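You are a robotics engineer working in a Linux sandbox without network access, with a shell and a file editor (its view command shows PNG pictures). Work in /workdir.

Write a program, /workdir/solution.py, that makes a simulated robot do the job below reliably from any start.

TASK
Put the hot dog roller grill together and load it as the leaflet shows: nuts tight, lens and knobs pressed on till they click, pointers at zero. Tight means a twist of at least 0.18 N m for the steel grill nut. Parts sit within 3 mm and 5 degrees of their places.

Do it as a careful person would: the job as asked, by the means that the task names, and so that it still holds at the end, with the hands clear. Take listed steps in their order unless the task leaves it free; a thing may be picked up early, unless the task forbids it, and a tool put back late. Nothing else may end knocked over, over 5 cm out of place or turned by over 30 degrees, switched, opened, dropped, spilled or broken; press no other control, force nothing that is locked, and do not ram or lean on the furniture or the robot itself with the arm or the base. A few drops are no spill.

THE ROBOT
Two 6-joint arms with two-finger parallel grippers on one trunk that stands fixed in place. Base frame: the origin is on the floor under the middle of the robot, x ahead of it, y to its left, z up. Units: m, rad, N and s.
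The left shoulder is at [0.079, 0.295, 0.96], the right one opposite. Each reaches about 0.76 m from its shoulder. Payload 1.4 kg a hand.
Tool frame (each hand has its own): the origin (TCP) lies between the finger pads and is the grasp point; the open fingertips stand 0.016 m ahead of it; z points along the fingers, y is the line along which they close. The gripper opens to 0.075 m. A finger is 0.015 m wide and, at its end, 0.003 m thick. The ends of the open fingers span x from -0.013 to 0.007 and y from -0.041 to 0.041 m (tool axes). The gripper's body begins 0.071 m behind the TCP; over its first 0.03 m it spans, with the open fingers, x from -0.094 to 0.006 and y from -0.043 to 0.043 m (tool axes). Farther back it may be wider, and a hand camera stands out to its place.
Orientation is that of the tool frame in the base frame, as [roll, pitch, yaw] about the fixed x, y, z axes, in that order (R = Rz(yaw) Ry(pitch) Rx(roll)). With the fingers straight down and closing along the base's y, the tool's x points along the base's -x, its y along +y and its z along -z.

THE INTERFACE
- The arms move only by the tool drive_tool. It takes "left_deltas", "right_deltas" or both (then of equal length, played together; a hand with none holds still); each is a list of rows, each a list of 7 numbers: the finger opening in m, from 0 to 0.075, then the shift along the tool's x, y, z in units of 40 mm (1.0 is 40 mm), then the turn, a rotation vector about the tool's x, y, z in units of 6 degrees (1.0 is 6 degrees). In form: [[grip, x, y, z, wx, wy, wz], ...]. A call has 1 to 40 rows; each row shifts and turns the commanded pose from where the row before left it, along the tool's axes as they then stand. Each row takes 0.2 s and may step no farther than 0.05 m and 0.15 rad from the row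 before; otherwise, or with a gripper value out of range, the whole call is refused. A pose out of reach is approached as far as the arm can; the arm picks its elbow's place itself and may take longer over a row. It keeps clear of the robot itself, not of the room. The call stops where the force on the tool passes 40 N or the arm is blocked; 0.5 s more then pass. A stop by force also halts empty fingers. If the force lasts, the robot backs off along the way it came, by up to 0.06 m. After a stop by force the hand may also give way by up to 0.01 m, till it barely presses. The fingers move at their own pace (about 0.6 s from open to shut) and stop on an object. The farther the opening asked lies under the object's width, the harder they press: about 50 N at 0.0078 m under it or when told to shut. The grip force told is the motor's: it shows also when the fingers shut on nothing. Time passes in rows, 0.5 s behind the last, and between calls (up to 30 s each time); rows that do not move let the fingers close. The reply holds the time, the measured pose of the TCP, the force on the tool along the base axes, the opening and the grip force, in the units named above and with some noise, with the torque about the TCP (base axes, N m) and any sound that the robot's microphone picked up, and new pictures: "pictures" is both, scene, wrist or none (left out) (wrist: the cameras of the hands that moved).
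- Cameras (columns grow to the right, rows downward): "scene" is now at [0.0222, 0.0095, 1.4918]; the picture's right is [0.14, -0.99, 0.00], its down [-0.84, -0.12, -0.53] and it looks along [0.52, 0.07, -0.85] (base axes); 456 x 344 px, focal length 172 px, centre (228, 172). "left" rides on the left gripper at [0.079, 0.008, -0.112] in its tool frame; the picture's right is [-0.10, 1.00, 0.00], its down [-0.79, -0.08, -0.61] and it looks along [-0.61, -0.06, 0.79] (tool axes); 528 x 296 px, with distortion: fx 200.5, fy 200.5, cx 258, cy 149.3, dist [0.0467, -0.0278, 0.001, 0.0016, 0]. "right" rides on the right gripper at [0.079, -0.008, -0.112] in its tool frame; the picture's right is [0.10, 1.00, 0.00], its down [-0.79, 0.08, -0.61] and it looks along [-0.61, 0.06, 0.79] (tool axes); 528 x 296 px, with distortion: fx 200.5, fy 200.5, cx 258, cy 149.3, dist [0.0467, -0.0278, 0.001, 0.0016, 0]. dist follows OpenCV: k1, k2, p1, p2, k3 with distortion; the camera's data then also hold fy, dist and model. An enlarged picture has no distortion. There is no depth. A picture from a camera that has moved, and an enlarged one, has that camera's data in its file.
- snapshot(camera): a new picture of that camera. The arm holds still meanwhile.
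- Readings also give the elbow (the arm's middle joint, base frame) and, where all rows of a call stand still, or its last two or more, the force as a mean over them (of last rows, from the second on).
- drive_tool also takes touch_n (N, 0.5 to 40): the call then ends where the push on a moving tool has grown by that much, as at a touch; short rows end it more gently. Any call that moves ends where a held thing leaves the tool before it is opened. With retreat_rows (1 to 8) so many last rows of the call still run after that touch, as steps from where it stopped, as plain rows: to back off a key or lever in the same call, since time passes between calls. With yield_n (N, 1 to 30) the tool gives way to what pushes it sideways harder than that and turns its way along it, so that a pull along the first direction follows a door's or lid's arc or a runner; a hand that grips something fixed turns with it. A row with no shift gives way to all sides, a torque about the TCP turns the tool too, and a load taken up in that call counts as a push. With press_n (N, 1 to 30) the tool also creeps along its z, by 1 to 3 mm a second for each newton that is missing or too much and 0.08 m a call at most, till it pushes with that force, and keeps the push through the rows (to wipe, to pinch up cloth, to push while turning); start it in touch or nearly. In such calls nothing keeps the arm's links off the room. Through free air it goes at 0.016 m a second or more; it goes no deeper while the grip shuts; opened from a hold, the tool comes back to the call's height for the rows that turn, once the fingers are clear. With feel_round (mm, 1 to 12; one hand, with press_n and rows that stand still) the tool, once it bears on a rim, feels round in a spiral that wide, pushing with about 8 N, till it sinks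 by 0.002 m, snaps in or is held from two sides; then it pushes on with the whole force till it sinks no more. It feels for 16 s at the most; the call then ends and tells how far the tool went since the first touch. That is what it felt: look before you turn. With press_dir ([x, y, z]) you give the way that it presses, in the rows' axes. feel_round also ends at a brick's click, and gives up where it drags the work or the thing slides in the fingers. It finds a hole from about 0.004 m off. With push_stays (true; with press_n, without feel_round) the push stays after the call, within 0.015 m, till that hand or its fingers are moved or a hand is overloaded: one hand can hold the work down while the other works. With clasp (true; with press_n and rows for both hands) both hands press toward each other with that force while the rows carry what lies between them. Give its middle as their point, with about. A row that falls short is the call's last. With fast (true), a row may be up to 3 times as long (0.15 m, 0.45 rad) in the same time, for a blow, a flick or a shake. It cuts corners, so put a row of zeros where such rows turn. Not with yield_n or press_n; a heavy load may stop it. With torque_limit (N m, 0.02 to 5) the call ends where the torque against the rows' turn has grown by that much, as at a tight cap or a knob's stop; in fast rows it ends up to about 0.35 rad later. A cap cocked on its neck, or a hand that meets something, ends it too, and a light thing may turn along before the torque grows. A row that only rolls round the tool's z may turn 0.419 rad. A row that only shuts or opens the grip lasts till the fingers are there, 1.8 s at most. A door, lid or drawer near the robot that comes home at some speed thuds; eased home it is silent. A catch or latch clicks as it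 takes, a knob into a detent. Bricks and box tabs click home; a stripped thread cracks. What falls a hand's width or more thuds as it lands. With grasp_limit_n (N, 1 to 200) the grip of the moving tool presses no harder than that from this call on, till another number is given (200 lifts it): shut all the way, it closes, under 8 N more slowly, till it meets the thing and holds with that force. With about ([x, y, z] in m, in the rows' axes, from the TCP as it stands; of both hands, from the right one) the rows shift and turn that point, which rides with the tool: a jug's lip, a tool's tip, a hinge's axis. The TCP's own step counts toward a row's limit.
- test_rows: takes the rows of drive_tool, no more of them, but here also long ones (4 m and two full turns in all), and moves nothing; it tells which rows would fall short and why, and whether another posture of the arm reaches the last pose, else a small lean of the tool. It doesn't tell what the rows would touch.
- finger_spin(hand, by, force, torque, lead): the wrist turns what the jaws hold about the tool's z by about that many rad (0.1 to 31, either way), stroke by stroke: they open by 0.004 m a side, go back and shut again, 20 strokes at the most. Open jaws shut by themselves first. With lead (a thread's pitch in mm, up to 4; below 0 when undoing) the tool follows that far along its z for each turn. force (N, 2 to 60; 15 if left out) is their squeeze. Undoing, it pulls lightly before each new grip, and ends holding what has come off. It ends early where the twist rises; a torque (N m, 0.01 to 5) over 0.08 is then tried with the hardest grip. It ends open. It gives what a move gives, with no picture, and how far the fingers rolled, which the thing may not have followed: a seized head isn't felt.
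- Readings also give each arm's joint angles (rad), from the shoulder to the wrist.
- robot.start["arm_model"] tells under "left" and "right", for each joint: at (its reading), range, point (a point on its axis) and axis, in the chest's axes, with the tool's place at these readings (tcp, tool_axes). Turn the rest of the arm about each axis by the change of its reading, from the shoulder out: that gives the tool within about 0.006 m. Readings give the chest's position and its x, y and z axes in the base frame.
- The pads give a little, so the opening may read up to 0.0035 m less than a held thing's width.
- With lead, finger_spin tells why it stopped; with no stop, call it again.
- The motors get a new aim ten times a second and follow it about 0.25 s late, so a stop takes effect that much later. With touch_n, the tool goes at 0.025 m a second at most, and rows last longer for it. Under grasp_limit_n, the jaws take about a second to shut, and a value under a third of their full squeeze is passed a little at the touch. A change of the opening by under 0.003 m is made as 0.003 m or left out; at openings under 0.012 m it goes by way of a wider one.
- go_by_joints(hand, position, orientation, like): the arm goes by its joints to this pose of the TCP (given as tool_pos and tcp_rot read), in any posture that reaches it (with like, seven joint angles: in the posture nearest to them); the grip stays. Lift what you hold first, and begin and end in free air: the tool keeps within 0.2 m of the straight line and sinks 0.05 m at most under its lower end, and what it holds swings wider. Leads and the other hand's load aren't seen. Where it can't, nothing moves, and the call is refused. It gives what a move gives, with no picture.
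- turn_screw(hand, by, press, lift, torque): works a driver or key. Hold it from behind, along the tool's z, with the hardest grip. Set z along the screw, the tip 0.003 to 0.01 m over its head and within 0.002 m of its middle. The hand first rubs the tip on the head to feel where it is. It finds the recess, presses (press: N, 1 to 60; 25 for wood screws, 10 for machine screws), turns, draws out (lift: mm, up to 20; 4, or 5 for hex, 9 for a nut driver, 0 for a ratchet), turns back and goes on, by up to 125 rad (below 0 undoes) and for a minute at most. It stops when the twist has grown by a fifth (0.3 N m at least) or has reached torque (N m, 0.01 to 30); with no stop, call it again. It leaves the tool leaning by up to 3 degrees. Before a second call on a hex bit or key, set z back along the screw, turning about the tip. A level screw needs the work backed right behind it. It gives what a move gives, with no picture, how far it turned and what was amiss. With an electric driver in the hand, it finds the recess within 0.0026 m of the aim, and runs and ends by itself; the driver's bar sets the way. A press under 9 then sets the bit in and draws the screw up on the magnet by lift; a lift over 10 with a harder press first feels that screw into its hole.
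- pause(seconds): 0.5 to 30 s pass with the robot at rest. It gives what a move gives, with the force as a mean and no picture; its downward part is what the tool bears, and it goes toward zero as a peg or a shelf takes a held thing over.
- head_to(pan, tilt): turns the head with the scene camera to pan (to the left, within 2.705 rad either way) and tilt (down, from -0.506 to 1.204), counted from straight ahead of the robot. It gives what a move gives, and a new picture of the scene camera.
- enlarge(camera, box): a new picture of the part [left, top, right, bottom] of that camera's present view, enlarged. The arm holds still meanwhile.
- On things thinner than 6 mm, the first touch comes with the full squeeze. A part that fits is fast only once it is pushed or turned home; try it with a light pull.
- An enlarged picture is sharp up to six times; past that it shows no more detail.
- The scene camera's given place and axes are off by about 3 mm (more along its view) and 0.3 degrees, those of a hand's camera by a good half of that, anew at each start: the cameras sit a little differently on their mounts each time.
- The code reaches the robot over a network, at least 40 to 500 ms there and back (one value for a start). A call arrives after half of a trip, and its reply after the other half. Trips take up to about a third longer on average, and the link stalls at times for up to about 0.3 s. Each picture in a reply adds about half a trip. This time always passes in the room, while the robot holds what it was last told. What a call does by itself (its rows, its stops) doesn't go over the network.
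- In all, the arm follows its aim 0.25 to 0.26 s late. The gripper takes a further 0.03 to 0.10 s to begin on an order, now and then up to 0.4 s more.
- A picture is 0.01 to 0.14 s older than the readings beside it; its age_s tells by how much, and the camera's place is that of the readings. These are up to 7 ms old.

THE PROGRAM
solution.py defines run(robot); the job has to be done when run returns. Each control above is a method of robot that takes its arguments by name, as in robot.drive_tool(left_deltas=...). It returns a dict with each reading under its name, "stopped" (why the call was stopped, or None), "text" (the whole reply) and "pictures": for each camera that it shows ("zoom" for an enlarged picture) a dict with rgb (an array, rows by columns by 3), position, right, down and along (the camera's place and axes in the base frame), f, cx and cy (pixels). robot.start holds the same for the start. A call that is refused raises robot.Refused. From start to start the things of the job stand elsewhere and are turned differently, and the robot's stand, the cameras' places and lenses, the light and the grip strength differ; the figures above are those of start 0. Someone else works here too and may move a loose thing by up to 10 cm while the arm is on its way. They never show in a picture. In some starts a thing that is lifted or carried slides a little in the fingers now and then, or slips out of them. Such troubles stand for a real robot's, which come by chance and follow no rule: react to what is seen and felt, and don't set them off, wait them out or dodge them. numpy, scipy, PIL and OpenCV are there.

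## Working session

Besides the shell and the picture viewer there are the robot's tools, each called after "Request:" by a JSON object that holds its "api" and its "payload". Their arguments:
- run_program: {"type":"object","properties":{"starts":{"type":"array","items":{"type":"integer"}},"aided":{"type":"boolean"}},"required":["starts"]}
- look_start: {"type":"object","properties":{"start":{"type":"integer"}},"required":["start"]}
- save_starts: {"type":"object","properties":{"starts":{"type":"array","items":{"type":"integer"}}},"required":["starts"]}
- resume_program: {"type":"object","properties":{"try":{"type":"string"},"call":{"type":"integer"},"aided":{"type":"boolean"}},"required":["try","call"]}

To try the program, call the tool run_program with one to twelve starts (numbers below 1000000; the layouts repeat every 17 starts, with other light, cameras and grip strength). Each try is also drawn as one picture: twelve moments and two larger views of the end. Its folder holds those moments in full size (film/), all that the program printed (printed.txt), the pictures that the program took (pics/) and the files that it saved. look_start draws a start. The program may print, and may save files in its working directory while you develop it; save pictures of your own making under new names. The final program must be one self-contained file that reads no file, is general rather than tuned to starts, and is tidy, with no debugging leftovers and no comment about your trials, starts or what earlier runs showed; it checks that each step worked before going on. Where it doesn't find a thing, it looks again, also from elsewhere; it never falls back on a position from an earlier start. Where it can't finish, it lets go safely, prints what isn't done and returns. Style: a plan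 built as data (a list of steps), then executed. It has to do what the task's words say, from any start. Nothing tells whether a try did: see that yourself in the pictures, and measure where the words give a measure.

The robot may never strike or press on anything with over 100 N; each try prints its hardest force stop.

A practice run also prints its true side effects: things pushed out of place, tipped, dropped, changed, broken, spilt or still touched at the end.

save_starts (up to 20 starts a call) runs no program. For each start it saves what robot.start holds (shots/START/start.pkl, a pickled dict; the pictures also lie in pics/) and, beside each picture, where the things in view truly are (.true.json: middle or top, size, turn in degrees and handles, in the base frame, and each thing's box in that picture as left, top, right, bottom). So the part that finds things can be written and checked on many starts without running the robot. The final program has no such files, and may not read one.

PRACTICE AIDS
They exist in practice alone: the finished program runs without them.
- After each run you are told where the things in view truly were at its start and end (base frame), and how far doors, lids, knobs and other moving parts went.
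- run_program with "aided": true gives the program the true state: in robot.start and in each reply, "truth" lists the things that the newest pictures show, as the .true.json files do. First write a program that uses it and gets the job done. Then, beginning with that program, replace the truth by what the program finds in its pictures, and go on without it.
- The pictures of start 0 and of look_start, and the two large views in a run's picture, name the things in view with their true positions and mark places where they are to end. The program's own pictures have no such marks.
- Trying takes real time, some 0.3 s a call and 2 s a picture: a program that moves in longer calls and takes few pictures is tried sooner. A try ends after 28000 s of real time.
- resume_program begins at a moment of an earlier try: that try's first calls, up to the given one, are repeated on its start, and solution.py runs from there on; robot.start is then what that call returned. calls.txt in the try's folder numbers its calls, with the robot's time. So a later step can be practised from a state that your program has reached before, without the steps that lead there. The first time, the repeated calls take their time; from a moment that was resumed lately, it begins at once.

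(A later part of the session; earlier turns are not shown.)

```bash
cd /workdir && cat src/f_kinds.py src/g_arm.py
```

```text
# ---------------------------------------------------------------- the kinds of parts, and finding them

TABLE_Z = 0.74
GRILL, LEAFLET = grill_shape(), leaflet_shape()

# Ranges of brightness, green to red and blue to red, each as a multiple of the table's.
BLACK = (0.05, 0.62), (1.02, 1.5), (1.22, 2.6)
STEEL = (0.55, 2.0), (0.9, 1.5), (1.15, 2.3)
MEAT = (0.85, 2.0), (0.45, 0.82), (0.15, 0.8)
AMBER = (0.95, 2.0), (0.68, 1.1), (0.0, 0.7)


def pinches(xs, y, z, depth, tilts, yaws=(0,)):
    """Grasps at points along a part's x, with the fingers depth below z (mm, degrees)."""
    x, yaw, tilt = grid(xs, yaws, tilts)
    return pinch((x, y, z), yaw, tilt, depth)


def rolls(angles):
    return (turn(EZ, [[0], [np.pi]]) @ turn(EX, np.asarray(angles) * DEG)).reshape(-1, 4, 4)


def twists(yaws, leans):
    yaw, lean = grid(yaws, leans)
    return turn(EZ, yaw * DEG) @ turn(EX, lean * DEG)


def catches(length, width, outward, top=()):
    """Points (x, y, z) where a fingertip can catch a rectangle, and the way (x, y) that it then moves them, if fixed."""
    sides = [(x * length, j * width, 6, 0, j) for x in np.arange(-0.8, 0.9, 0.2) for j in SIGNS]
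    ends = [(j * length, y * width, 6, j, 0) for y in ((-0.6, 0, 0.6) if width > 30 else [0]) for j in SIGNS]
    tops = [(x * length, 0, z, 0, 0) for x in (-0.72, 0.72) for z in top]
    return np.array(sides + ends + tops) * (MM, MM, MM, outward, outward)


@dataclass(eq=False)
class Kind:
    """A kind of part. Sizes are in mm, angles in degrees, forces in N."""
    name: str
    count: int
    shape: Shape
    colour: tuple
    face: tuple  # half the length and width of the face that shows from above, and its height
    period: float  # the turn about the upright after which it looks the same; 0 if it is round
    holds: np.ndarray  # poses of the tool on it
    twins: np.ndarray  # turns that leave it the same
    width: float  # between the fingers
    play: float  # room between each finger and the part as they come
    entry: float  # how high over its place it first meets the grill; 0 if it is let go over its place
    weight: float
    proud: float = 0  # how high over its place it rests until it is fastened
    squeeze: float = 200
    plain: float = 0.52  # the least share of its edges that a picture of it shows
    unguided: bool = False  # nothing on the grill sets its place along its length
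    stand: Shape = None  # what it is laid out on
    rest: float = 0  # height of its origin over the table, as it is laid out
    twists: np.ndarray = field(default_factory=lambda: np.eye(4)[None])  # turns that closing fingers may give it
    catches: np.ndarray = ()

    def lying(self):
        """The height (m) of its origin as it rests on the bare table."""
        return -np.concatenate(self.shape.corners)[:, 2].min()


TILTS = np.r_[-30:10:10, 10:46:5]
ALL_ROUND = turn(EZ, np.arange(0, 360, 10) * DEG)
PAN = Kind("drip pan", 1, pan_shape(), BLACK, face=(86, 65, 16), period=180,
           holds=np.r_[pinches(np.arange(-75, 76, 15), -64.25, 16, 9.5, TILTS, (0, 180)),
                       turn(EZ, 90 * DEG) @ pinches(np.arange(-54, 55, 18), -85.25, 16, 9.5, TILTS, (0, 180))],
           twins=rolls([0]), width=2, play=10, entry=40, weight=1.4, plain=0.46, unguided=True,
           twists=twists((0, -12, 12), (0, 8, 16)), catches=catches(84, 63, 1))
ROLLER = Kind("roller", 5, roller_shape(), STEEL, face=(88, 11, 0), period=180,
              holds=pinches((-32, -24), 0, 0, 7, TILTS), twins=rolls(np.arange(-48, 49, 6)), width=22, play=7,
              entry=17, weight=1.3, plain=0.36, stand=rack_shape(), rest=20)
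COVER = Kind("axle cover", 2, cover_shape(), BLACK, face=(76, 20, 8), period=180,
             holds=pinches(np.arange(-68, 65, 8), 0, 12, 8.5, TILTS), twins=rolls([0]), width=40, play=16, entry=26,
             weight=0.8, twists=twists(np.arange(-30, 31, 6), [0]), catches=catches(76, 20, -1, [COVER_HEIGHT]))
NUT = Kind("nut", 2, nut_shape(), STEEL, face=(14, 14, 15), period=0, holds=pinches([0], 0, 12, 6, TILTS),
           twins=ALL_ROUND, width=29.5, play=7, entry=14, weight=0.4, proud=6, plain=0.42)
LENS = Kind("lens", 1, lens_shape(), AMBER, face=(10, 10, 9), period=0, holds=pinches([0], 0, 6, 2.5, TILTS),
            twins=ALL_ROUND, width=21, play=7, entry=9, weight=0.05, proud=1)
KNOB = Kind("knob", 2, knob_shape(), BLACK, face=(15, 15, 12), period=0,
            holds=pinches([0], 0, 12, 7, TILTS, np.arange(0, 360, 10)), twins=np.eye(4)[None], width=29.5, play=7,
            entry=12, weight=0.15, proud=1.5, plain=0.45)
GUARD = Kind("splash guard", 1, guard_shape(), STEEL, face=(90, 4, 71), period=180,
             holds=pinches(np.arange(-70, 71, 10), 0, 76, 13, TILTS), twins=rolls([0]), width=6, play=12, entry=30,
             weight=1.0, plain=0.36, stand=holder_shape(), rest=4)
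WIENER = Kind("wiener", 4, wiener_shape(), MEAT, face=(73, 10, 0), period=180,
              holds=pinches((-40, -20, -10), 0, 0, 4, TILTS), twins=rolls(np.arange(-42, 43, 6)), width=20, play=6,
              entry=0, weight=0.45, squeeze=4, unguided=True, stand=tray_shape(), rest=16)
KINDS = PAN, WIENER, COVER, ROLLER, NUT, KNOB, LENS, GUARD


def nearest_twin(kind, T, near):
    """Among the poses at which a thing looks as it does at T, the nearest to another pose."""
    return T @ kind.twins[norm(offset(T @ kind.twins, near)[:, 3:]).argmin()]


def colour_mask(view, colour):
    rgb = cv2.blur(view.rgb, (3, 3)).astype(np.float32) + 1
    traits = np.dstack([rgb[..., 0], rgb[..., 1] / rgb[..., 0], rgb[..., 2] / rgb[..., 0]])
    wood = (rgb[..., 0] > 90) & (np.abs(traits[..., 1:] - (0.76, 0.48)) < 0.11).all(axis=2)
    low, high = np.array(colour).T * np.median(traits[wood], axis=0)
    return cv2.GaussianBlur(((traits > low) & (traits < high)).all(axis=2).astype(np.float32), (0, 0), 2)


def propose(kind, view, spots, screens):
    """For each spot that it may rest on, the pose at which the kind's colour and edges fit best, and how well."""
    mask = colour_mask(view, kind.colour)
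    length, width, height = kind.face
    tops = spots[::2] + (kind.rest + height) * MM * EZ
    for pixel in view.project(tops[view.hidden(tops, screens)]).astype(int).tolist():
        cv2.circle(mask, pixel, 4, 0.4, -1)
    face = np.c_[tuple(grid(np.linspace(-0.8, 0.8, 5) * (length - 3), np.array([-0.5, 0.5]) * width, [height]))] * MM

    def tint(poses, probes):
        u, v = np.clip(np.rint(view.project(apply(poses, probes))), 0, view.size - 1).astype(int).T
        return mask[v, u].mean(axis=0)

    poses = shifted(pose(p=spots), kind.rest * MM * EZ)
    poses = poses[tint(poses, face * (10 / length, 1, 1)) > 0.35]
    blocks = np.unique(poses[:, :2, 3] // 0.15, axis=0, return_inverse=True)[1].ravel()
    turns = turn(EZ, np.arange(0, kind.period or 1, 3) * DEG)
    scores = np.zeros((len(turns), len(poses)))
    for score, T in zip(scores, turns):
        tints = tint(poses @ T, face)
        for block in np.unique(blocks[tints > 0.55]):
            chosen = (blocks == block) & (tints > 0.55)
            edges = rate_poses(kind.shape, poses[chosen] @ T, [view], reach=3, spacing=length / 6)
            score[chosen] = edges * np.sqrt(tints[chosen])
    return poses @ turns[scores.argmax(axis=0)], scores.max(axis=0)


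def covered(kind, T, spots):
    """Which spots on the table lie under a thing of this kind at T, or close to it."""
    return (np.abs(apply(inv(T), spots)[:, :2]) < np.add(kind.face[:2], 14) * MM).all(axis=1)


def pointing(kind, view, T):
    """The turn about its own axis that takes a knob at T to where its pointer shows. Other things need none."""
    if kind is not KNOB:
        return np.eye(4)
    angles = np.arange(360) * DEG
    bar = np.c_[tuple(grid(np.arange(5, 11.6, 0.5), (-0.8, 0, 0.8), [22.1]))] * MM
    bright = view.sample(view.image[..., 0], view.project(apply(T @ turn(EZ, angles), bar))).mean(axis=1)
    if bright.max() < np.median(bright) + 45:
        return np.eye(4)
    weights = (2 * bright - bright.max() - np.median(bright)).clip(0) * (np.cos(angles - angles[bright.argmax()]) > 0.9)
    return turn(EZ, np.angle(weights @ np.exp(1j * angles)))


def search(kind, view, spots, screens, count, stands=()):
    """The poses of up to count things of the kind at some of the spots. Those in a row or a known stand are likelier."""
    poses, scores = propose(kind, view, spots, screens)
    found = []
    for _ in range(count + 7 if kind.stand else count + 4):
        if np.any(scores > 0.2):
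            T, score = poses[scores.argmax()], scores.max()
            scores[covered(kind, T, poses[:, :3, 3])] = 0
            fit = locate(kind.shape, T, resting(kind, T, 4, 2), [view], screens, samples=600)
            found.append((fit.share * score ** 0.5 * (fit.count > 8), fit.T @ pointing(kind, view, fit.T)))
    if kind.stand:
        row = stands or [T for rating, T in found if rating > 0.3]
        mates = [sum(in_row(T, other) for other in row) for _, T in found]
        found = [(rating + (0.08 if n > max(mates) / 2 else -0.04), T) for (rating, T), n in zip(found, mates)]
    return [T for rating, T in sorted(found, key=lambda f: -f[0])[:count] if rating > (0.28 if kind.period else 0.38)]


def in_row(T, other):
    """Whether two long things lie side by side, as in one stand."""
    between = inv(T) @ other
    return abs(between[0, 3]) < 0.018 and abs(between[1, 3]) < 0.215 and abs(between[1, 0]) < 0.09


def resting(kind, T, shift_mm, turn_deg):
    """Covariance of the pose of a thing that lies on the table or in its stand."""
    turns = 2.5 if kind is GUARD else 0.3, 0.3, turn_deg if kind.period else 0.01
    return spread((shift_mm, shift_mm, 0.4), turns, T)


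# ---------------------------------------------------------------- an arm, and what is known of its true pose

class Trouble(Exception):
    """A step went wrong in a way that another try may mend."""


class Replan(Trouble):
    """A thing lies too far from where it was thought to be for the planned move."""


class Arm:
    """Moves one arm. A Kalman filter keeps the errors of its readings, of its camera's seat and of its grasp."""

    JOINTS, PLAY, BASE, MOUNT, GRIP = (slice(i, i + 6) for i in range(0, 30, 6))
    PLAY_SPREAD = np.array([0.1, 0.12, 0.15, 0.2, 0.2, 0.2]) * DEG
    BACKLASH = 0.12 * DEG
    LEAST_BEND = 0.25  # with a straighter elbow the arm doesn't hold its pose
    MOST_LEAD = np.repeat((0.015, 2 * DEG), 3)

    def __init__(self, robot, side):
        self.robot, self.side = robot, side
        self.x, self.P = np.zeros(30), np.zeros((30, 30))
        self.P[self.JOINTS, self.JOINTS] = np.diag(np.array([0.8, 1.2, 1.5, 2.5, 2.5, 2.5]) * DEG) ** 2
        self.P[self.PLAY, self.PLAY] = np.diag(self.PLAY_SPREAD) ** 2
        self.P[self.BASE, self.BASE] = spread((12, 5, 5), 0.6)
        self.P[self.MOUNT, self.MOUNT] = spread(2.2, 0.25)
        self.reading = self.aim = self.read(robot.start)
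        self.q, self.lash, self.lead = inverse(side, self.reading)[0], 0.0, np.zeros(6)
        self.sounds, self.adrift = "", False
        self.note(robot.start)
        self.wide = View(robot.start["pictures"][side])
        self.mount = inv(self.reading) @ self.wide.camera
        self.opening, self.held, self.grip, self.calibrated = 0.075, None, np.eye(4), False

    # -- what it knows

    def read(self, reply):
        return pose(Rotation.from_euler("xyz", reply[self.side + "_tcp_rot"]).as_matrix(),
                    reply[self.side + "_tool_pos"])

    def note(self, reply):
        """Take in the readings of a reply."""
        self.reply, self.reading = reply, self.read(reply)
        self.width, self.squeeze = (reply[self.side + key] for key in ("_gripper_width", "_gripper_force"))
        self.joints = list(reply[self.side + "_joint angles"])
        self.sounds += str(reply.get("heard", ""))
        self.force, self.moment = (np.array(reply[self.side + key]) for key in ("_contact_force", "_moment"))
        q = inverse(self.side, self.reading)[0]
        self.lash = np.clip(self.lash - (q[0] - self.q[0]), -self.BACKLASH, self.BACKLASH)
        kept = np.exp(-0.015 - norm(q - self.q) / (60 * DEG))
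        scale = np.ones(30)
        scale[self.PLAY] = kept
        self.q, self.x, self.P = q, self.x * scale, self.P * np.outer(scale, scale)
        self.P[self.PLAY, self.PLAY] += np.diag(self.PLAY_SPREAD) ** 2 * (1 - kept ** 2)

    def base(self, x):
        return nudged(at(*shoulder(self.side)), x[..., self.BASE]) @ at(*-shoulder(self.side))

    def tool(self, x=None):
        x = self.x if x is None else x
        q = self.q + x[..., self.JOINTS] + x[..., self.PLAY] + self.lash * np.eye(6)[0]
        return self.base(x) @ forward(self.side, q)

    def camera(self, x=None):
        x = self.x if x is None else x
        return self.tool(x) @ nudged(self.mount, x[..., self.MOUNT])

    def in_hand(self, x=None):
        return nudged(self.grip, (self.x if x is None else x)[..., self.GRIP])

    def load(self, x=None):
        return self.tool(x) @ self.in_hand(x)

    def shape(self):
        return Shape().add(arm_shape(self.side, self.q + self.x[self.JOINTS], self.width), self.base(self.x))

    def set_grip(self, grip, covariance):
        self.grip, self.x[self.GRIP], self.P[self.GRIP], self.P[:, self.GRIP] = grip, 0, 0, 0
        self.P[self.GRIP, self.GRIP] = covariance

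    def solve(self, T):
        """The readings of the joints at which the tool truly lies at T, and the room left in the arm's range."""
        q, true_room = inverse(self.side, inv(self.base(self.x)) @ T)
        q = q - self.x[self.JOINTS] - self.x[self.PLAY]
        stretch = (UPPER_ARM + FOREARM) * (1 - np.cos((q[..., 2] - ELBOW_ZERO).clip(0) / 2))
        room = np.minimum(stretch, 0.1 * np.minimum(q - JOINT_MIN, JOINT_MAX - q).min(axis=-1))
        return q, np.minimum(room, true_room)

    # -- what it sees

    def view(self, points, most=4.0):
        self.wide.camera = self.camera()
        reply = self.robot.enlarge(camera=self.side, box=zoom_box(self.wide, points, most))
        return View(reply["pictures"]["zoom"], self.camera())

    def twist_about(self, point):
        """The torque on the tool about the upright through a point."""
        return (self.moment + np.cross(self.tool()[:3, 3] - point, self.force))[2]

    def observe(self, shape, place, views, slack, screens=(), least=0.4, riding=True, **search):
        """Fit a shape whose pose is place(state) to views, and learn from where it lies. Returns the fit or None."""
        start, camera = self.x.copy(), self.camera()

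        def seen(x):
            x = x + np.r_[np.zeros((1, 30)), 1e-6 * np.eye(30)]
            T = np.broadcast_to(camera @ inv(self.camera(x)) @ place(x) if riding else place(x), (31, 4, 4))
            H = offset(T[0], T[1:]).T / 1e-6
            return T[0], H, H @ self.P @ H.T + slack

        prior, H, S = seen(start)
        fit = locate(shape, prior, S, views, screens, **search)
        if fit.share < least or fit.count < 8:
            return None
        for _ in range(3):
            T, H, S = seen(self.x)
            gain = self.P @ H.T @ np.linalg.inv(S)
            self.x = start + gain @ (offset(T, fit.T) + H @ (self.x - start))
        self.P = self.P - gain @ (S - np.linalg.inv(np.linalg.inv(fit.covariance) + 1e-3 * np.linalg.inv(S))) @ gain.T
        if riding:
            fit.T = self.camera() @ inv(camera) @ fit.T
            for view in views:
                view.camera = self.camera()
        return fit

    # -- how it moves

    def drive(self, aims, **options):
        """Send the aim through the given poses. Raises Trouble where the robot stops or the load is gone."""
        poses = [self.aim]
        for aim in aims:
            way = offset(poses[-1], aim)
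            count = int(max(norm(way[:3]) / 0.045, norm(way[3:]) / 0.145)) + 1
            poses += list(nudged(poses[-1], np.outer(np.arange(1, count + 1) / count, way)))
        for i in range(0, len(poses) - 1, 40):
            part = np.array(poses[i:i + 41])
            steps = offset(np.eye(4), inv(part[:-1]) @ part[1:]) / np.repeat((0.04, 6 * DEG), 3)
            rows = np.c_[np.full(len(steps), self.opening), steps].tolist()
            self.note(self.robot.drive_tool(**{self.side + "_deltas": rows}, **options))
            self.aim = part[-1]
            if self.reply["stopped"]:
                self.aim, self.lead, self.adrift = self.reading, np.zeros(6), True
                raise Trouble(self.reply["stopped"])
            if self.held and not self.grips(self.held.kind):
                raise Trouble(f"the {self.held.kind.name} is loose in the fingers")

    def heard_snap(self):
        return "snap" in self.sounds or "click" in self.sounds

    def grips(self, kind):
        return max(0.8, kind.width - 5) < self.width / MM < kind.width + 4 and self.squeeze > 1

    def swing(self, path, pace=0.025):
        """Go through the given joint angles, starting and ending gently."""
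        path = np.array([inverse(self.side, self.aim)[0], *[q + self.give(q) for q in path]])
        fine = np.concatenate([np.linspace(a, b, 30) for a, b in zip(path, path[1:])])
        poses = forward(self.side, fine)
        steps = offset(poses[:-1], poses[1:])
        run = np.r_[0, np.cumsum(np.maximum(norm(steps[:, :3]) / pace, norm(steps[:, 3:]) / (4 * pace)) + 1e-9)]
        speeds = np.arange(int(run[-1]) + 5) + 1.0
        speeds = np.minimum(3, np.minimum(speeds, speeds[::-1]))
        marks = np.cumsum(speeds) / speeds.sum() * run[-1]
        self.lead = np.zeros(6)
        self.drive(forward(self.side, np.array([np.interp(marks, run, joint) for joint in fine.T]).T))
        miss = offset(self.reading, self.aim)
        if self.adrift or norm(miss[:3]) > 0.012 or norm(miss[3:]) > 2 * DEG:
            self.realign()

    def realign(self):
        """Tell the robot the aim outright: drive sends only steps, and the robot's sum of them may have come to differ."""
        angles = Rotation.from_matrix(self.aim[:3, :3]).as_euler("xyz")
        with suppress(self.robot.Refused):
            self.note(self.robot.go_by_joints(hand=self.side, position=self.aim[:3, 3].tolist(),
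                                              orientation=angles.tolist(), like=self.joints))
            self.adrift = False

    def aim_for(self, T, push=(0, 0, 0)):
        """The aim that brings the tool to T, bears its load and presses with push, as the joints are soft."""
        q = self.solve(T)[0]
        ahead = q[0] - self.q[0] - self.lash
        q[0] += self.BACKLASH * np.sign(ahead) if abs(ahead) > 0.03 * DEG else -self.lash
        give = self.give(q, np.r_[push, 0, 0, 0])
        q = inverse(self.side, nudged(forward(self.side, q), self.lead), self.LEAST_BEND)[0] + give
        return forward(self.side, np.clip(q, JOINT_MIN, JOINT_MAX))

    def give(self, q, wrench=np.zeros(6)):
        """How far the joints give way to the load and to a force and torque that the tool exerts."""
        if self.held:
            lift = self.held.kind.weight * EZ
            wrench = wrench + np.r_[lift, np.cross(forward(self.side, q)[:3, :3] @ self.in_hand()[:3, 3], lift)]
        return jacobian(self.side, q).T @ wrench / JOINT_STIFFNESS

    def move(self, T, pace=0.012, push=(0, 0, 0)):
        """Take the tool straight to T. Returns the nudge by which it misses T."""
        way = offset(self.aim, self.aim_for(T, push))
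        count = int(max(norm(way[:3]) / pace, norm(way[3:]) / (5 * pace))) + 1
        self.drive(nudged(self.aim, np.outer(np.arange(1, count + 1) / count, way)))
        return offset(self.tool(), T)

    def follow(self, opening, poses, push=(0, 0, 0), **options):
        """Set the fingers, then take the tool through the poses. Returns the nudge by which it misses the last."""
        self.opening = opening
        self.drive([self.aim, *[self.aim_for(T, push) for T in poses]], **options)
        return offset(self.tool(), poses[-1])

    def above(self, T, height):
        """The pose of the tool that high over T, drawn in toward the shoulder where the arm is too short for it."""
        T = shifted(T, height * unit(EZ - T[2, 1] * T[:3, 1]))
        inward = unit((shoulder(self.side) - T[:3, 3]) * (1, 1, 0))
        return shifted(T, np.clip(0.004 - self.solve(T)[1], 0, 0.3 * height) * inward)

    def settle(self, T, sideways=1.0, upward=1.5, turned=0.6, tries=6):
        """Take the tool to T and correct it until it rests there within so many mm and degrees."""
        for _ in range(tries):
            miss = self.move(T)
            if norm(miss[:2]) < sideways * MM and abs(miss[2]) < upward * MM and norm(miss[3:]) < turned * DEG:
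                return True
            self.correct(miss)
        return False

    def correct(self, miss, gain=0.7):
        """Let the aim lead by more, where the tool falls short of its goal."""
        self.lead = (self.lead + gain * miss.clip(-0.012, 0.012)).clip(-self.MOST_LEAD, self.MOST_LEAD)

    def relax(self):
        """Stop pushing: aim at where the tool is."""
        self.lead = np.zeros(6)
        way = offset(self.aim, forward(self.side, self.q + self.give(self.q)))
        self.drive(nudged(self.aim, np.outer((0.3, 0.6, 0.85, 1), way)))

    def jaws(self, opening, **options):
        self.opening = float(np.clip(opening, 0, 0.075))
        self.drive(self.aim[None], **options)
```

```bash
cd /workdir && cat src/i_scene.py
```

```text
# ---------------------------------------------------------------- the scene

NEIGHBOURS = neighbours_shape()


@dataclass(eq=False)
class Thing:
    kind: Kind
    T: np.ndarray
    doubt: np.ndarray  # covariance of T
    placed: bool = False
    astray: bool = False  # it lies on the grill, but not as it should
    fast: bool = False  # it has snapped onto its post
    misses: int = 0  # how often a hand has not found it where it seemed to be
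    blocks: int = 0  # how often it has not gone into its place

    def opening(self):
        """The opening (mm) at which the fingers come down around it."""
        return self.kind.width + (5 if self.astray else 2 * self.kind.play)


class Scene:
    """Where everything is believed to be."""

    def __init__(self, grill, leaflet):
        self.grill, self.leaflet, self.things = grill, leaflet, []
        self.mistakes, self.vain_pulls = [], []
        self.fixtures = [(LEAFLET, leaflet), (NEIGHBOURS, leaflet)]

    def loose(self, kind):
        """The things of a kind that are still to be placed; one that has gone astray comes before all others."""
        things = [thing for thing in self.things if thing.kind is kind and not thing.placed]
        return [thing for thing in things if thing.astray] or things

    def move_grill(self, T):
        for thing in self.things:
            if thing.placed or thing.astray:
                thing.T = T @ inv(self.grill) @ thing.T
        self.grill = T

    def solids(self, but=()):
        things = [(thing.kind.shape, thing.T) for thing in self.things if thing not in but]
        return [(GRILL, self.grill), *self.fixtures, *things]

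    @contextmanager
    def supposing(self, thing, T, *shapes):
        """For a while, the thing lies at T and further shapes are in the way."""
        before = thing.T, self.fixtures
        thing.T, self.fixtures = T, self.fixtures + [(shape, np.eye(4)) for shape in shapes]
        try:
            yield
        finally:
            thing.T, self.fixtures = before

    def gap(self, points, most, but=()):
        """For each set of points, its least distance from the table and from all that stands on it."""
        flat = points.reshape(-1, 3)
        gaps = np.minimum(flat[:, 2] - TABLE_Z + MM, most)
        for shape, T in self.solids(but):
            corners = apply(T, np.concatenate(shape.corners))
            near = np.flatnonzero(flat[:, 2] < corners[:, 2].max() + most)
            gaps[near] = np.minimum(gaps[near], shape.gap(apply(inv(T), flat[near]), most))
        return gaps.reshape(points.shape[:-1]).min(axis=-1, initial=most)

    def room(self, thing, poses, most):
        """The room beside a thing at each of many poses on the table."""
        return self.gap(apply(shifted(poses, most * EZ), thing.kind.shape.surface()), most, [thing])

    def clearance(self, arm, q, opening, most=0.008, but=()):
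        """The room around the arm and what it holds, at each set of joint readings."""
        elbow, wrist, tool = (arm.base(arm.x) @ T for T in links(arm.side, q + arm.x[arm.JOINTS] + arm.x[arm.PLAY]))
        parts = [(apply(tool, finger_points(opening)), 0), (apply(tool, body_points(opening)), 0.008),
                 (np.linspace(elbow[:, :3, 3], wrist[:, :3, 3], 6, axis=1), 0.045)]
        if arm.held and arm.held not in but:
            parts.append((apply(tool @ arm.in_hand(), arm.held.kind.shape.surface()), 0))
        return np.min([self.gap(points, most + bulk, [arm.held, *but]) - bulk for points, bulk in parts], axis=0)

    def opening_for(self, arm, q, thing):
        """The widest of the openings at which the fingers around a thing have the most room."""
        openings = (thing.kind.width + np.linspace(5, 2 * thing.kind.play, 6)) * MM
        rooms = np.array([self.clearance(arm, q[None], opening, 0.003, [thing])[0] for opening in openings])
        return openings[rooms > rooms.max() - 0.5 * MM][-1]

    def spots(self, but=()):
        """Points on the table, 3 mm apart, where nothing known stands."""
        x, y = np.arange(-0.338, 0.19, 0.003), np.arange(-0.53, 0.53, 0.003)
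        spots = apply(self.leaflet, np.c_[tuple(grid(x, y, [0]))])
        for shape, T in self.solids()[:2]:
            spots = spots[shape.gap(apply(inv(T), spots + 0.02 * EZ), 0.01) > 0.005]
        for T in self.mistakes:
            spots = spots[norm((spots - T[:3, 3])[:, :2]) > 0.008]
        for thing in self.things:
            spots = spots if thing in but else spots[~covered(thing.kind, thing.T, spots)]
        return spots

    def places(self, thing, near):
        """Poses on the table, around a point, at which a thing would lie clear of all else."""
        x, y, yaw = grid(*[np.arange(-0.18, 0.181, 0.015)] * 2, np.arange(0, thing.kind.period or 1, 15) * DEG)
        places = at(x + near[0], y + near[1], TABLE_Z + thing.kind.lying()) @ turn(EZ, yaw)
        places = places[(inv(self.leaflet) @ places)[:, 0, 3] > thing.kind.face[0] * MM - 0.34]
        corners = apply(shifted(places, 0.008 * EZ), np.concatenate(thing.kind.shape.corners)[:8])
        places = places[self.gap(corners, 0.008, [thing]) > 0.006]
        return places[self.room(thing, places, 0.008) > 0.006]


# ---------------------------------------------------------------- planning

def route(scene, arm, goal):
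    """A way in joint space to the goal that draws the arm up and in as far as it needs to stay clear."""
    ends = np.array([arm.q, goal])
    drawn_in = (READY - ends) * (0, 1, 1, 1, 1, 0)
    best = None
    for shares in itertools.product((0, 0.2, 0.45, 0.8), repeat=2):
        if best and sum(shares) > best[0]:
            continue
        path = np.array([ends[0], *(ends + drawn_in * np.array(shares)[:, None]), ends[1]])
        q = np.concatenate([np.linspace(a, b, n, endpoint=False) for a, b, n in zip(path, path[1:], (4, 22, 4))])
        tools = forward(arm.side, np.r_[ends, q])[:, :3, 3]
        wanted = np.minimum(0.035, 0.004 + 0.3 * norm(tools[2:, None] - tools[:2]).min(axis=1))
        short = (wanted - scene.clearance(arm, q, max(arm.opening, arm.width), 0.035)).clip(0)
        cost = sum(shares) + ((short / 0.005) ** 2).sum()
        if not best or cost < best[0]:
            best = cost, path[1:]
    return best[1]


def rate_tools(scene, arm, tools, opening, lift, but=(), least=4, brushing=np.inf):
    """The cost of bringing the open hand down to each of many poses; infinite out of reach.

    The arm has to have least mm of its range left; brushing is the cost of a finger's touching something.
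    """
    flat = tools.reshape(-1, 4, 4)
    q, room = arm.solve(flat)
    room = np.minimum(room, arm.solve(shifted(flat, lift * MM * EZ))[1] + 0.003) / MM
    costs = np.full(len(flat), np.inf)
    rows = np.flatnonzero(room > least)
    for part in np.array_split(rows, len(rows) // 300 + 1) if len(rows) else ():
        clear = scene.clearance(arm, q[part], opening * MM, but=but) / MM
        costs[part] = 0.1 * (6 - clear).clip(0) ** 2 + np.where(clear > 0.3, 0, brushing) + 25 / room[part]
    return costs.reshape(tools.shape[:-2])


def lean(tools):
    """How far (degrees) the line between the fingers is from level."""
    return np.abs(np.arcsin(tools[..., 2, 1].clip(-1, 1))) / DEG


def cheapest(tools, costs):
    """For each hold (the last axis of costs), its best pose of the tool and the cost of that."""
    tools, costs = tools.reshape(-1, *tools.shape[-3:]), costs.reshape(-1, costs.shape[-1])
    best = costs.argmin(axis=0), np.arange(costs.shape[1])
    return tools[best], costs[best]


def rate_drops(scene, arm, thing, home, holds, **limits):
    """For each hold, the best pose of the tool with the thing at home, and its cost."""
    kind, held = thing.kind, arm.held
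    tools = home @ kind.twins[:, None] @ holds
    with scene.supposing(thing, home):
        arm.held = None
        costs = rate_tools(scene, arm, tools, kind.width + 5, kind.entry + 8, **limits)
        arm.held = held
    return cheapest(tools, costs + (lean(tools) / 25) ** 2)


def rate_picks(scene, arm, thing, holds):
    """For each hold, the best pose of the tool on the thing where it lies, and its cost."""
    kind = thing.kind
    pads = pose(p=apply(holds, [(0, 0, 0.01)])[:, 0])
    gripped = thing.T @ kind.twins[:, None, None] @ pads @ kind.twists[:, None] @ inv(pads)
    tools = gripped @ holds
    costs = rate_tools(scene, arm, tools, thing.opening(), 20, brushing=10 if thing.astray else np.inf)
    costs += (lean(tools) / 20) ** 2
    costs += (norm(offset(np.eye(4), kind.twists))[:, None] / (15 * DEG)) ** 2
    twisted = np.isfinite(costs) & (norm(offset(np.eye(4), kind.twists)) > DEG)[:, None]
    costs[twisted] += np.where(scene.room(thing, gripped[twisted], 5 * MM) > 0, 0, np.inf)
    return cheapest(tools, costs)


def short_of_middle(holds):
    """How far each hold lies from the middle of the thing, toward the side from which the hand comes."""
    return np.einsum("ij,ij->i", holds[:, :3, 3], unit(holds[:, :3, 0] * (1, 1, 0)))


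def rate_holds(holds):
    """Holds near the middle of a thing and from above are the surer ones."""
    return (short_of_middle(holds) / 0.04) ** 2 + (np.arccos(-holds[:, 2, 2]) / (35 * DEG)) ** 2


@dataclass
class Choice:
    """The holds among which an arm may choose, and what each costs."""
    arm: Arm
    holds: np.ndarray
    costs: np.ndarray

    def best(self, count, outer=False):
        """The cheapest holds; with outer, those that leave room for a second hand come first."""
        order = np.argsort(self.costs - 100 * outer * short_of_middle(self.holds))
        order = order[:min(count, np.isfinite(self.costs).sum())]
        return Choice(self.arm, self.holds[order], self.costs[order])

    def reach(self, kind, poses):
        """For each pose of a thing, the room that is left in the arm's range at the easiest of the holds."""
        return np.array([self.arm.solve(T @ kind.twins[:, None] @ self.holds)[1].max() for T in poses])


@dataclass
class Grasp:
    arm: Arm
    thing: Thing
    hold: np.ndarray
    tool: np.ndarray
    cost: float


@dataclass
class Relay:
    """One hand takes a thing as it can and brings it to a place, where the next takes it as it should."""
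    first: Grasp
    tool: np.ndarray
    second: Choice
    in_air: bool
    cost: float


@dataclass
class Pull:
    """A shut fingertip comes down at the tool pose start and draws a thing along by the shift way, to the pose end."""
    arm: Arm
    thing: Thing
    start: np.ndarray
    way: np.ndarray
    push: float
    end: np.ndarray
    cost: float


def least(plans):
    """The cheapest of the plans that can be carried out, or None."""
    return min([plan for plan in plans if plan and np.isfinite(plan.cost)], key=lambda plan: plan.cost, default=None)


def final_holds(scene, arm, thing, home):
    """The holds with which an arm can put a thing at home."""
    holds = thing.kind.holds
    return Choice(arm, holds, rate_holds(holds) + rate_drops(scene, arm, thing, home, holds)[1]).best(160)


def plan_grasp(scene, thing, choice):
    if not len(choice.holds):
        return None
    tools, costs = rate_picks(scene, choice.arm, thing, choice.holds)
    i = (costs + choice.costs).argmin()
    return least([Grasp(choice.arm, thing, choice.holds[i], tools[i], costs[i] + choice.costs[i])])


def plan_relay(scene, giver, thing, second, in_air):
    """The best way to set a thing down elsewhere on the table, or to pass it from hand to hand in the air."""
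    kind = thing.kind
    if not len(second.holds) or (giver is second.arm if in_air else kind.stand):
        return None
    first = Choice(giver, kind.holds, rate_picks(scene, giver, thing, kind.holds)[1] + rate_holds(kind.holds))
    first, taker = first.best(12 if in_air else 40, in_air), second.best(20, in_air)
    if not len(first.holds):
        return None
    x, y, yaw = grid((0.34, 0.4), (-0.06, 0, 0.06), (-20, 0, 20))
    places = at(x, y, TABLE_Z + 0.18) @ turn(EZ, (90 + yaw) * DEG) if in_air else scene.places(thing, thing.T[:, 3])
    reach = np.minimum(first.reach(kind, places), taker.reach(kind, places))
    order = np.argsort(norm(places[:, :2, 3] - thing.T[:2, 3]) - 15 * np.minimum(reach, 0.03))
    relays = []
    for place in places[order[reach[order] > 0.004][:40]]:
        tools, costs = rate_drops(scene, giver, thing, place, first.holds)
        for i in np.argsort(costs + first.costs)[:4 if in_air else 1]:
            if np.isfinite(costs[i]):
                hand = [arm_shape(giver.side, inverse(giver.side, tools[i])[0], kind.width * MM)] * in_air
                with scene.supposing(thing, place, *hand):
                    grasp = plan_grasp(scene, thing, taker)
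                if grasp:
                    grasp, cost = plan_grasp(scene, thing, Choice(giver, first.holds[[i]], first.costs[[i]])), grasp.cost
                    relays.append(Relay(grasp, tools[i], second, in_air, first.costs[i] + costs[i] + cost))
        if len(relays) > 11:
            break
    return least(relays)


def fingertip_poses(arm, point, tilts, turns):
    """Poses of the shut hand, tilted away from the shoulder, with its lowest corner on a point; and their costs."""
    side, tilt, roll = grid((-25, 0, 25), tilts, turns)
    toward = np.arctan2(*(point - shoulder(arm.side))[1::-1])
    tools = turn(EZ, toward + side * DEG) @ FINGERS_DOWN @ turn(EY, -tilt * DEG) @ turn(EZ, roll * DEG)
    corners = apply(tools, finger_points(0)[:20])
    lowest = corners[np.arange(len(tools)), corners[..., 2].argmin(axis=1)]
    return shifted(tools, point - lowest), (tilt / 45) ** 4 + (side / 40) ** 2


def drawn(T, catch, way, radius):
    """The poses that a thing passes as it slides on the table, caught at a point of its own and drawn along way."""
    poses, step = [T], way / 8
    for _ in range(8):
        r = T[:3, :3] @ catch
        shift = (radius ** 2 * step + (r @ step) * r) / (radius ** 2 + r @ r)
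        T = nudged(T, np.r_[shift, np.cross(r, shift) / radius ** 2])
        poses.append(T)
    return np.array(poses)


def ways_to_draw(arm, thing):
    """Where a fingertip comes down, its way, how hard it presses on top (0 at an edge) and the poses that result."""
    kind, radius = thing.kind, 0.62 * np.hypot(*thing.kind.face[:2]) * MM
    for (*catch, x, y), slant, far in itertools.product(kind.catches, (-15, 0, 15), (0.02, 0.035, 0.05, 0.07, 0.1)):
        point, inward = apply(thing.T, catch), thing.T[:3, :3] @ (x, y, 0)
        way = far * apply(turn(EZ, slant * DEG), inward if x or y else unit((shoulder(arm.side) - point) * (1, 1, 0)))
        poses = drawn(thing.T, np.multiply(catch, (1, 1, 0)), way, radius)
        if not (x or y):
            yield point, way, 4, poses
        elif poses[-1, :3, :3] @ (x, y, 0) @ way > np.cos(30 * DEG) * far:
            yield point - 0.01 * unit(way), way + 0.008 * unit(way), 0, poses


def plan_pull(scene, arm, thing, final):
    """The pull after which a thing is best to take, or else the one that brings it nearest."""
    kind, options, pulls = thing.kind, [], []
    anyhow = Choice(arm, kind.holds, rate_holds(kind.holds) + 10)
    tilted = Choice(arm, kind.holds, np.abs(np.arccos(-kind.holds[:, 2, 2]) - 35 * DEG)).best(30)
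    for point, way, push, poses in ways_to_draw(arm, thing):
        reach = [min(choice.reach(kind, poses[-1:])[0], 0.025) for choice in (final, tilted) if len(choice.holds)]
        options.append((10 * norm(way) + 3 * push - np.mean(reach) * 150, point, way, push, poses))
    for cost, point, way, push, poses in sorted(options, key=lambda option: option[0]):
        room = scene.room(thing, poses[1:], 5 * MM).min()
        if room < min(MM, scene.room(thing, poses[:1], 5 * MM)[0]):
            continue
        turns = (-60, -45, -30, 30, 45, 60) if push else (-90, -60, 0, 60, 90)
        tools, costs = fingertip_poses(arm, point, np.arange(20, 66, 5), turns)
        for shift in (0 * way, way):
            costs = costs + rate_tools(scene, arm, shifted(tools, shift), 0, 15, [thing]) / 2
        for vain in scene.vain_pulls:
            costs = costs + 15 * np.exp(-norm(offset(vain, tools) / np.repeat((0.02, 25 * DEG), 3)) ** 2)
        if np.isfinite(costs.min()):
            with scene.supposing(thing, poses[-1]):
                grasp = plan_grasp(scene, thing, final) or plan_grasp(scene, thing, anyhow)
            cost += costs.min() - room / (3 * MM) + (grasp.cost if grasp else 40) / 2
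            pulls.append(Pull(arm, thing, tools[costs.argmin()], way, push, poses[-1], cost))
        if len(pulls) == 16:
            break
    return least(pulls)


def plan_fetch(scene, arms, things, home, lenience):
    """The next thing to do to get one of the things into a hand that can put it at home."""
    finals = [final_holds(scene, arm, things[0], home) for arm in arms]
    allowed = min(final.costs.min(initial=np.inf) for final in finals) + lenience
    grasp = least(plan_grasp(scene, thing, final) for thing in things for final in finals)
    if grasp and grasp.cost < allowed + 8:
        return grasp
    if things[0].astray:
        return grasp
    ways = list(itertools.product(things, arms, finals))
    relay = least(plan_relay(scene, arm, thing, final, False) for thing, arm, final in ways)
    if not relay and not grasp:
        relay = least(plan_relay(scene, arm, thing, final, True) for thing, arm, final in ways)
    if relay and relay.cost < allowed + 20:
        return relay
    return least(plan_pull(scene, arm, thing, final) for thing, arm, final in ways if arm is final.arm) or grasp or relay


def plan_press(scene, arm, thing, top):
    """The pose at which an arm's shut fingertips best press on the top of a thing."""
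    tools, costs = fingertip_poses(arm, top, (15, 20, 25), [0])
    costs = costs * 10 + rate_tools(scene, arm, tools, 0, 20, [thing]) + 3 * (not arm.calibrated)
    return Grasp(arm, thing, None, tools[costs.argmin()], costs.min() + norm(arm.tool()[:3, 3] - top))


def plan_strokes(scene, arm, nut):
    """The longest clockwise stroke about a nut's axis that the hand can make, as poses of the tool."""
    tilt, yaw = np.arange(10, 41, 5), np.arange(56, -57, -8)
    toward = np.arctan2(*(nut.T[:3, 3] - shoulder(arm.side))[1::-1]) / DEG
    tools = at(*nut.T[:3, 3]) @ pinch((0, 0, 12), toward + yaw, tilt[:, None], 5)
    able = np.isfinite(rate_tools(scene, arm, tools, 50, 10, [nut], 9))
    runs = [list(run) for row in zip(tools, able) for ok, run in itertools.groupby(zip(*row), lambda p: p[1]) if ok]
    return np.array([tool for tool, _ in max(runs, key=len, default=[])])
```

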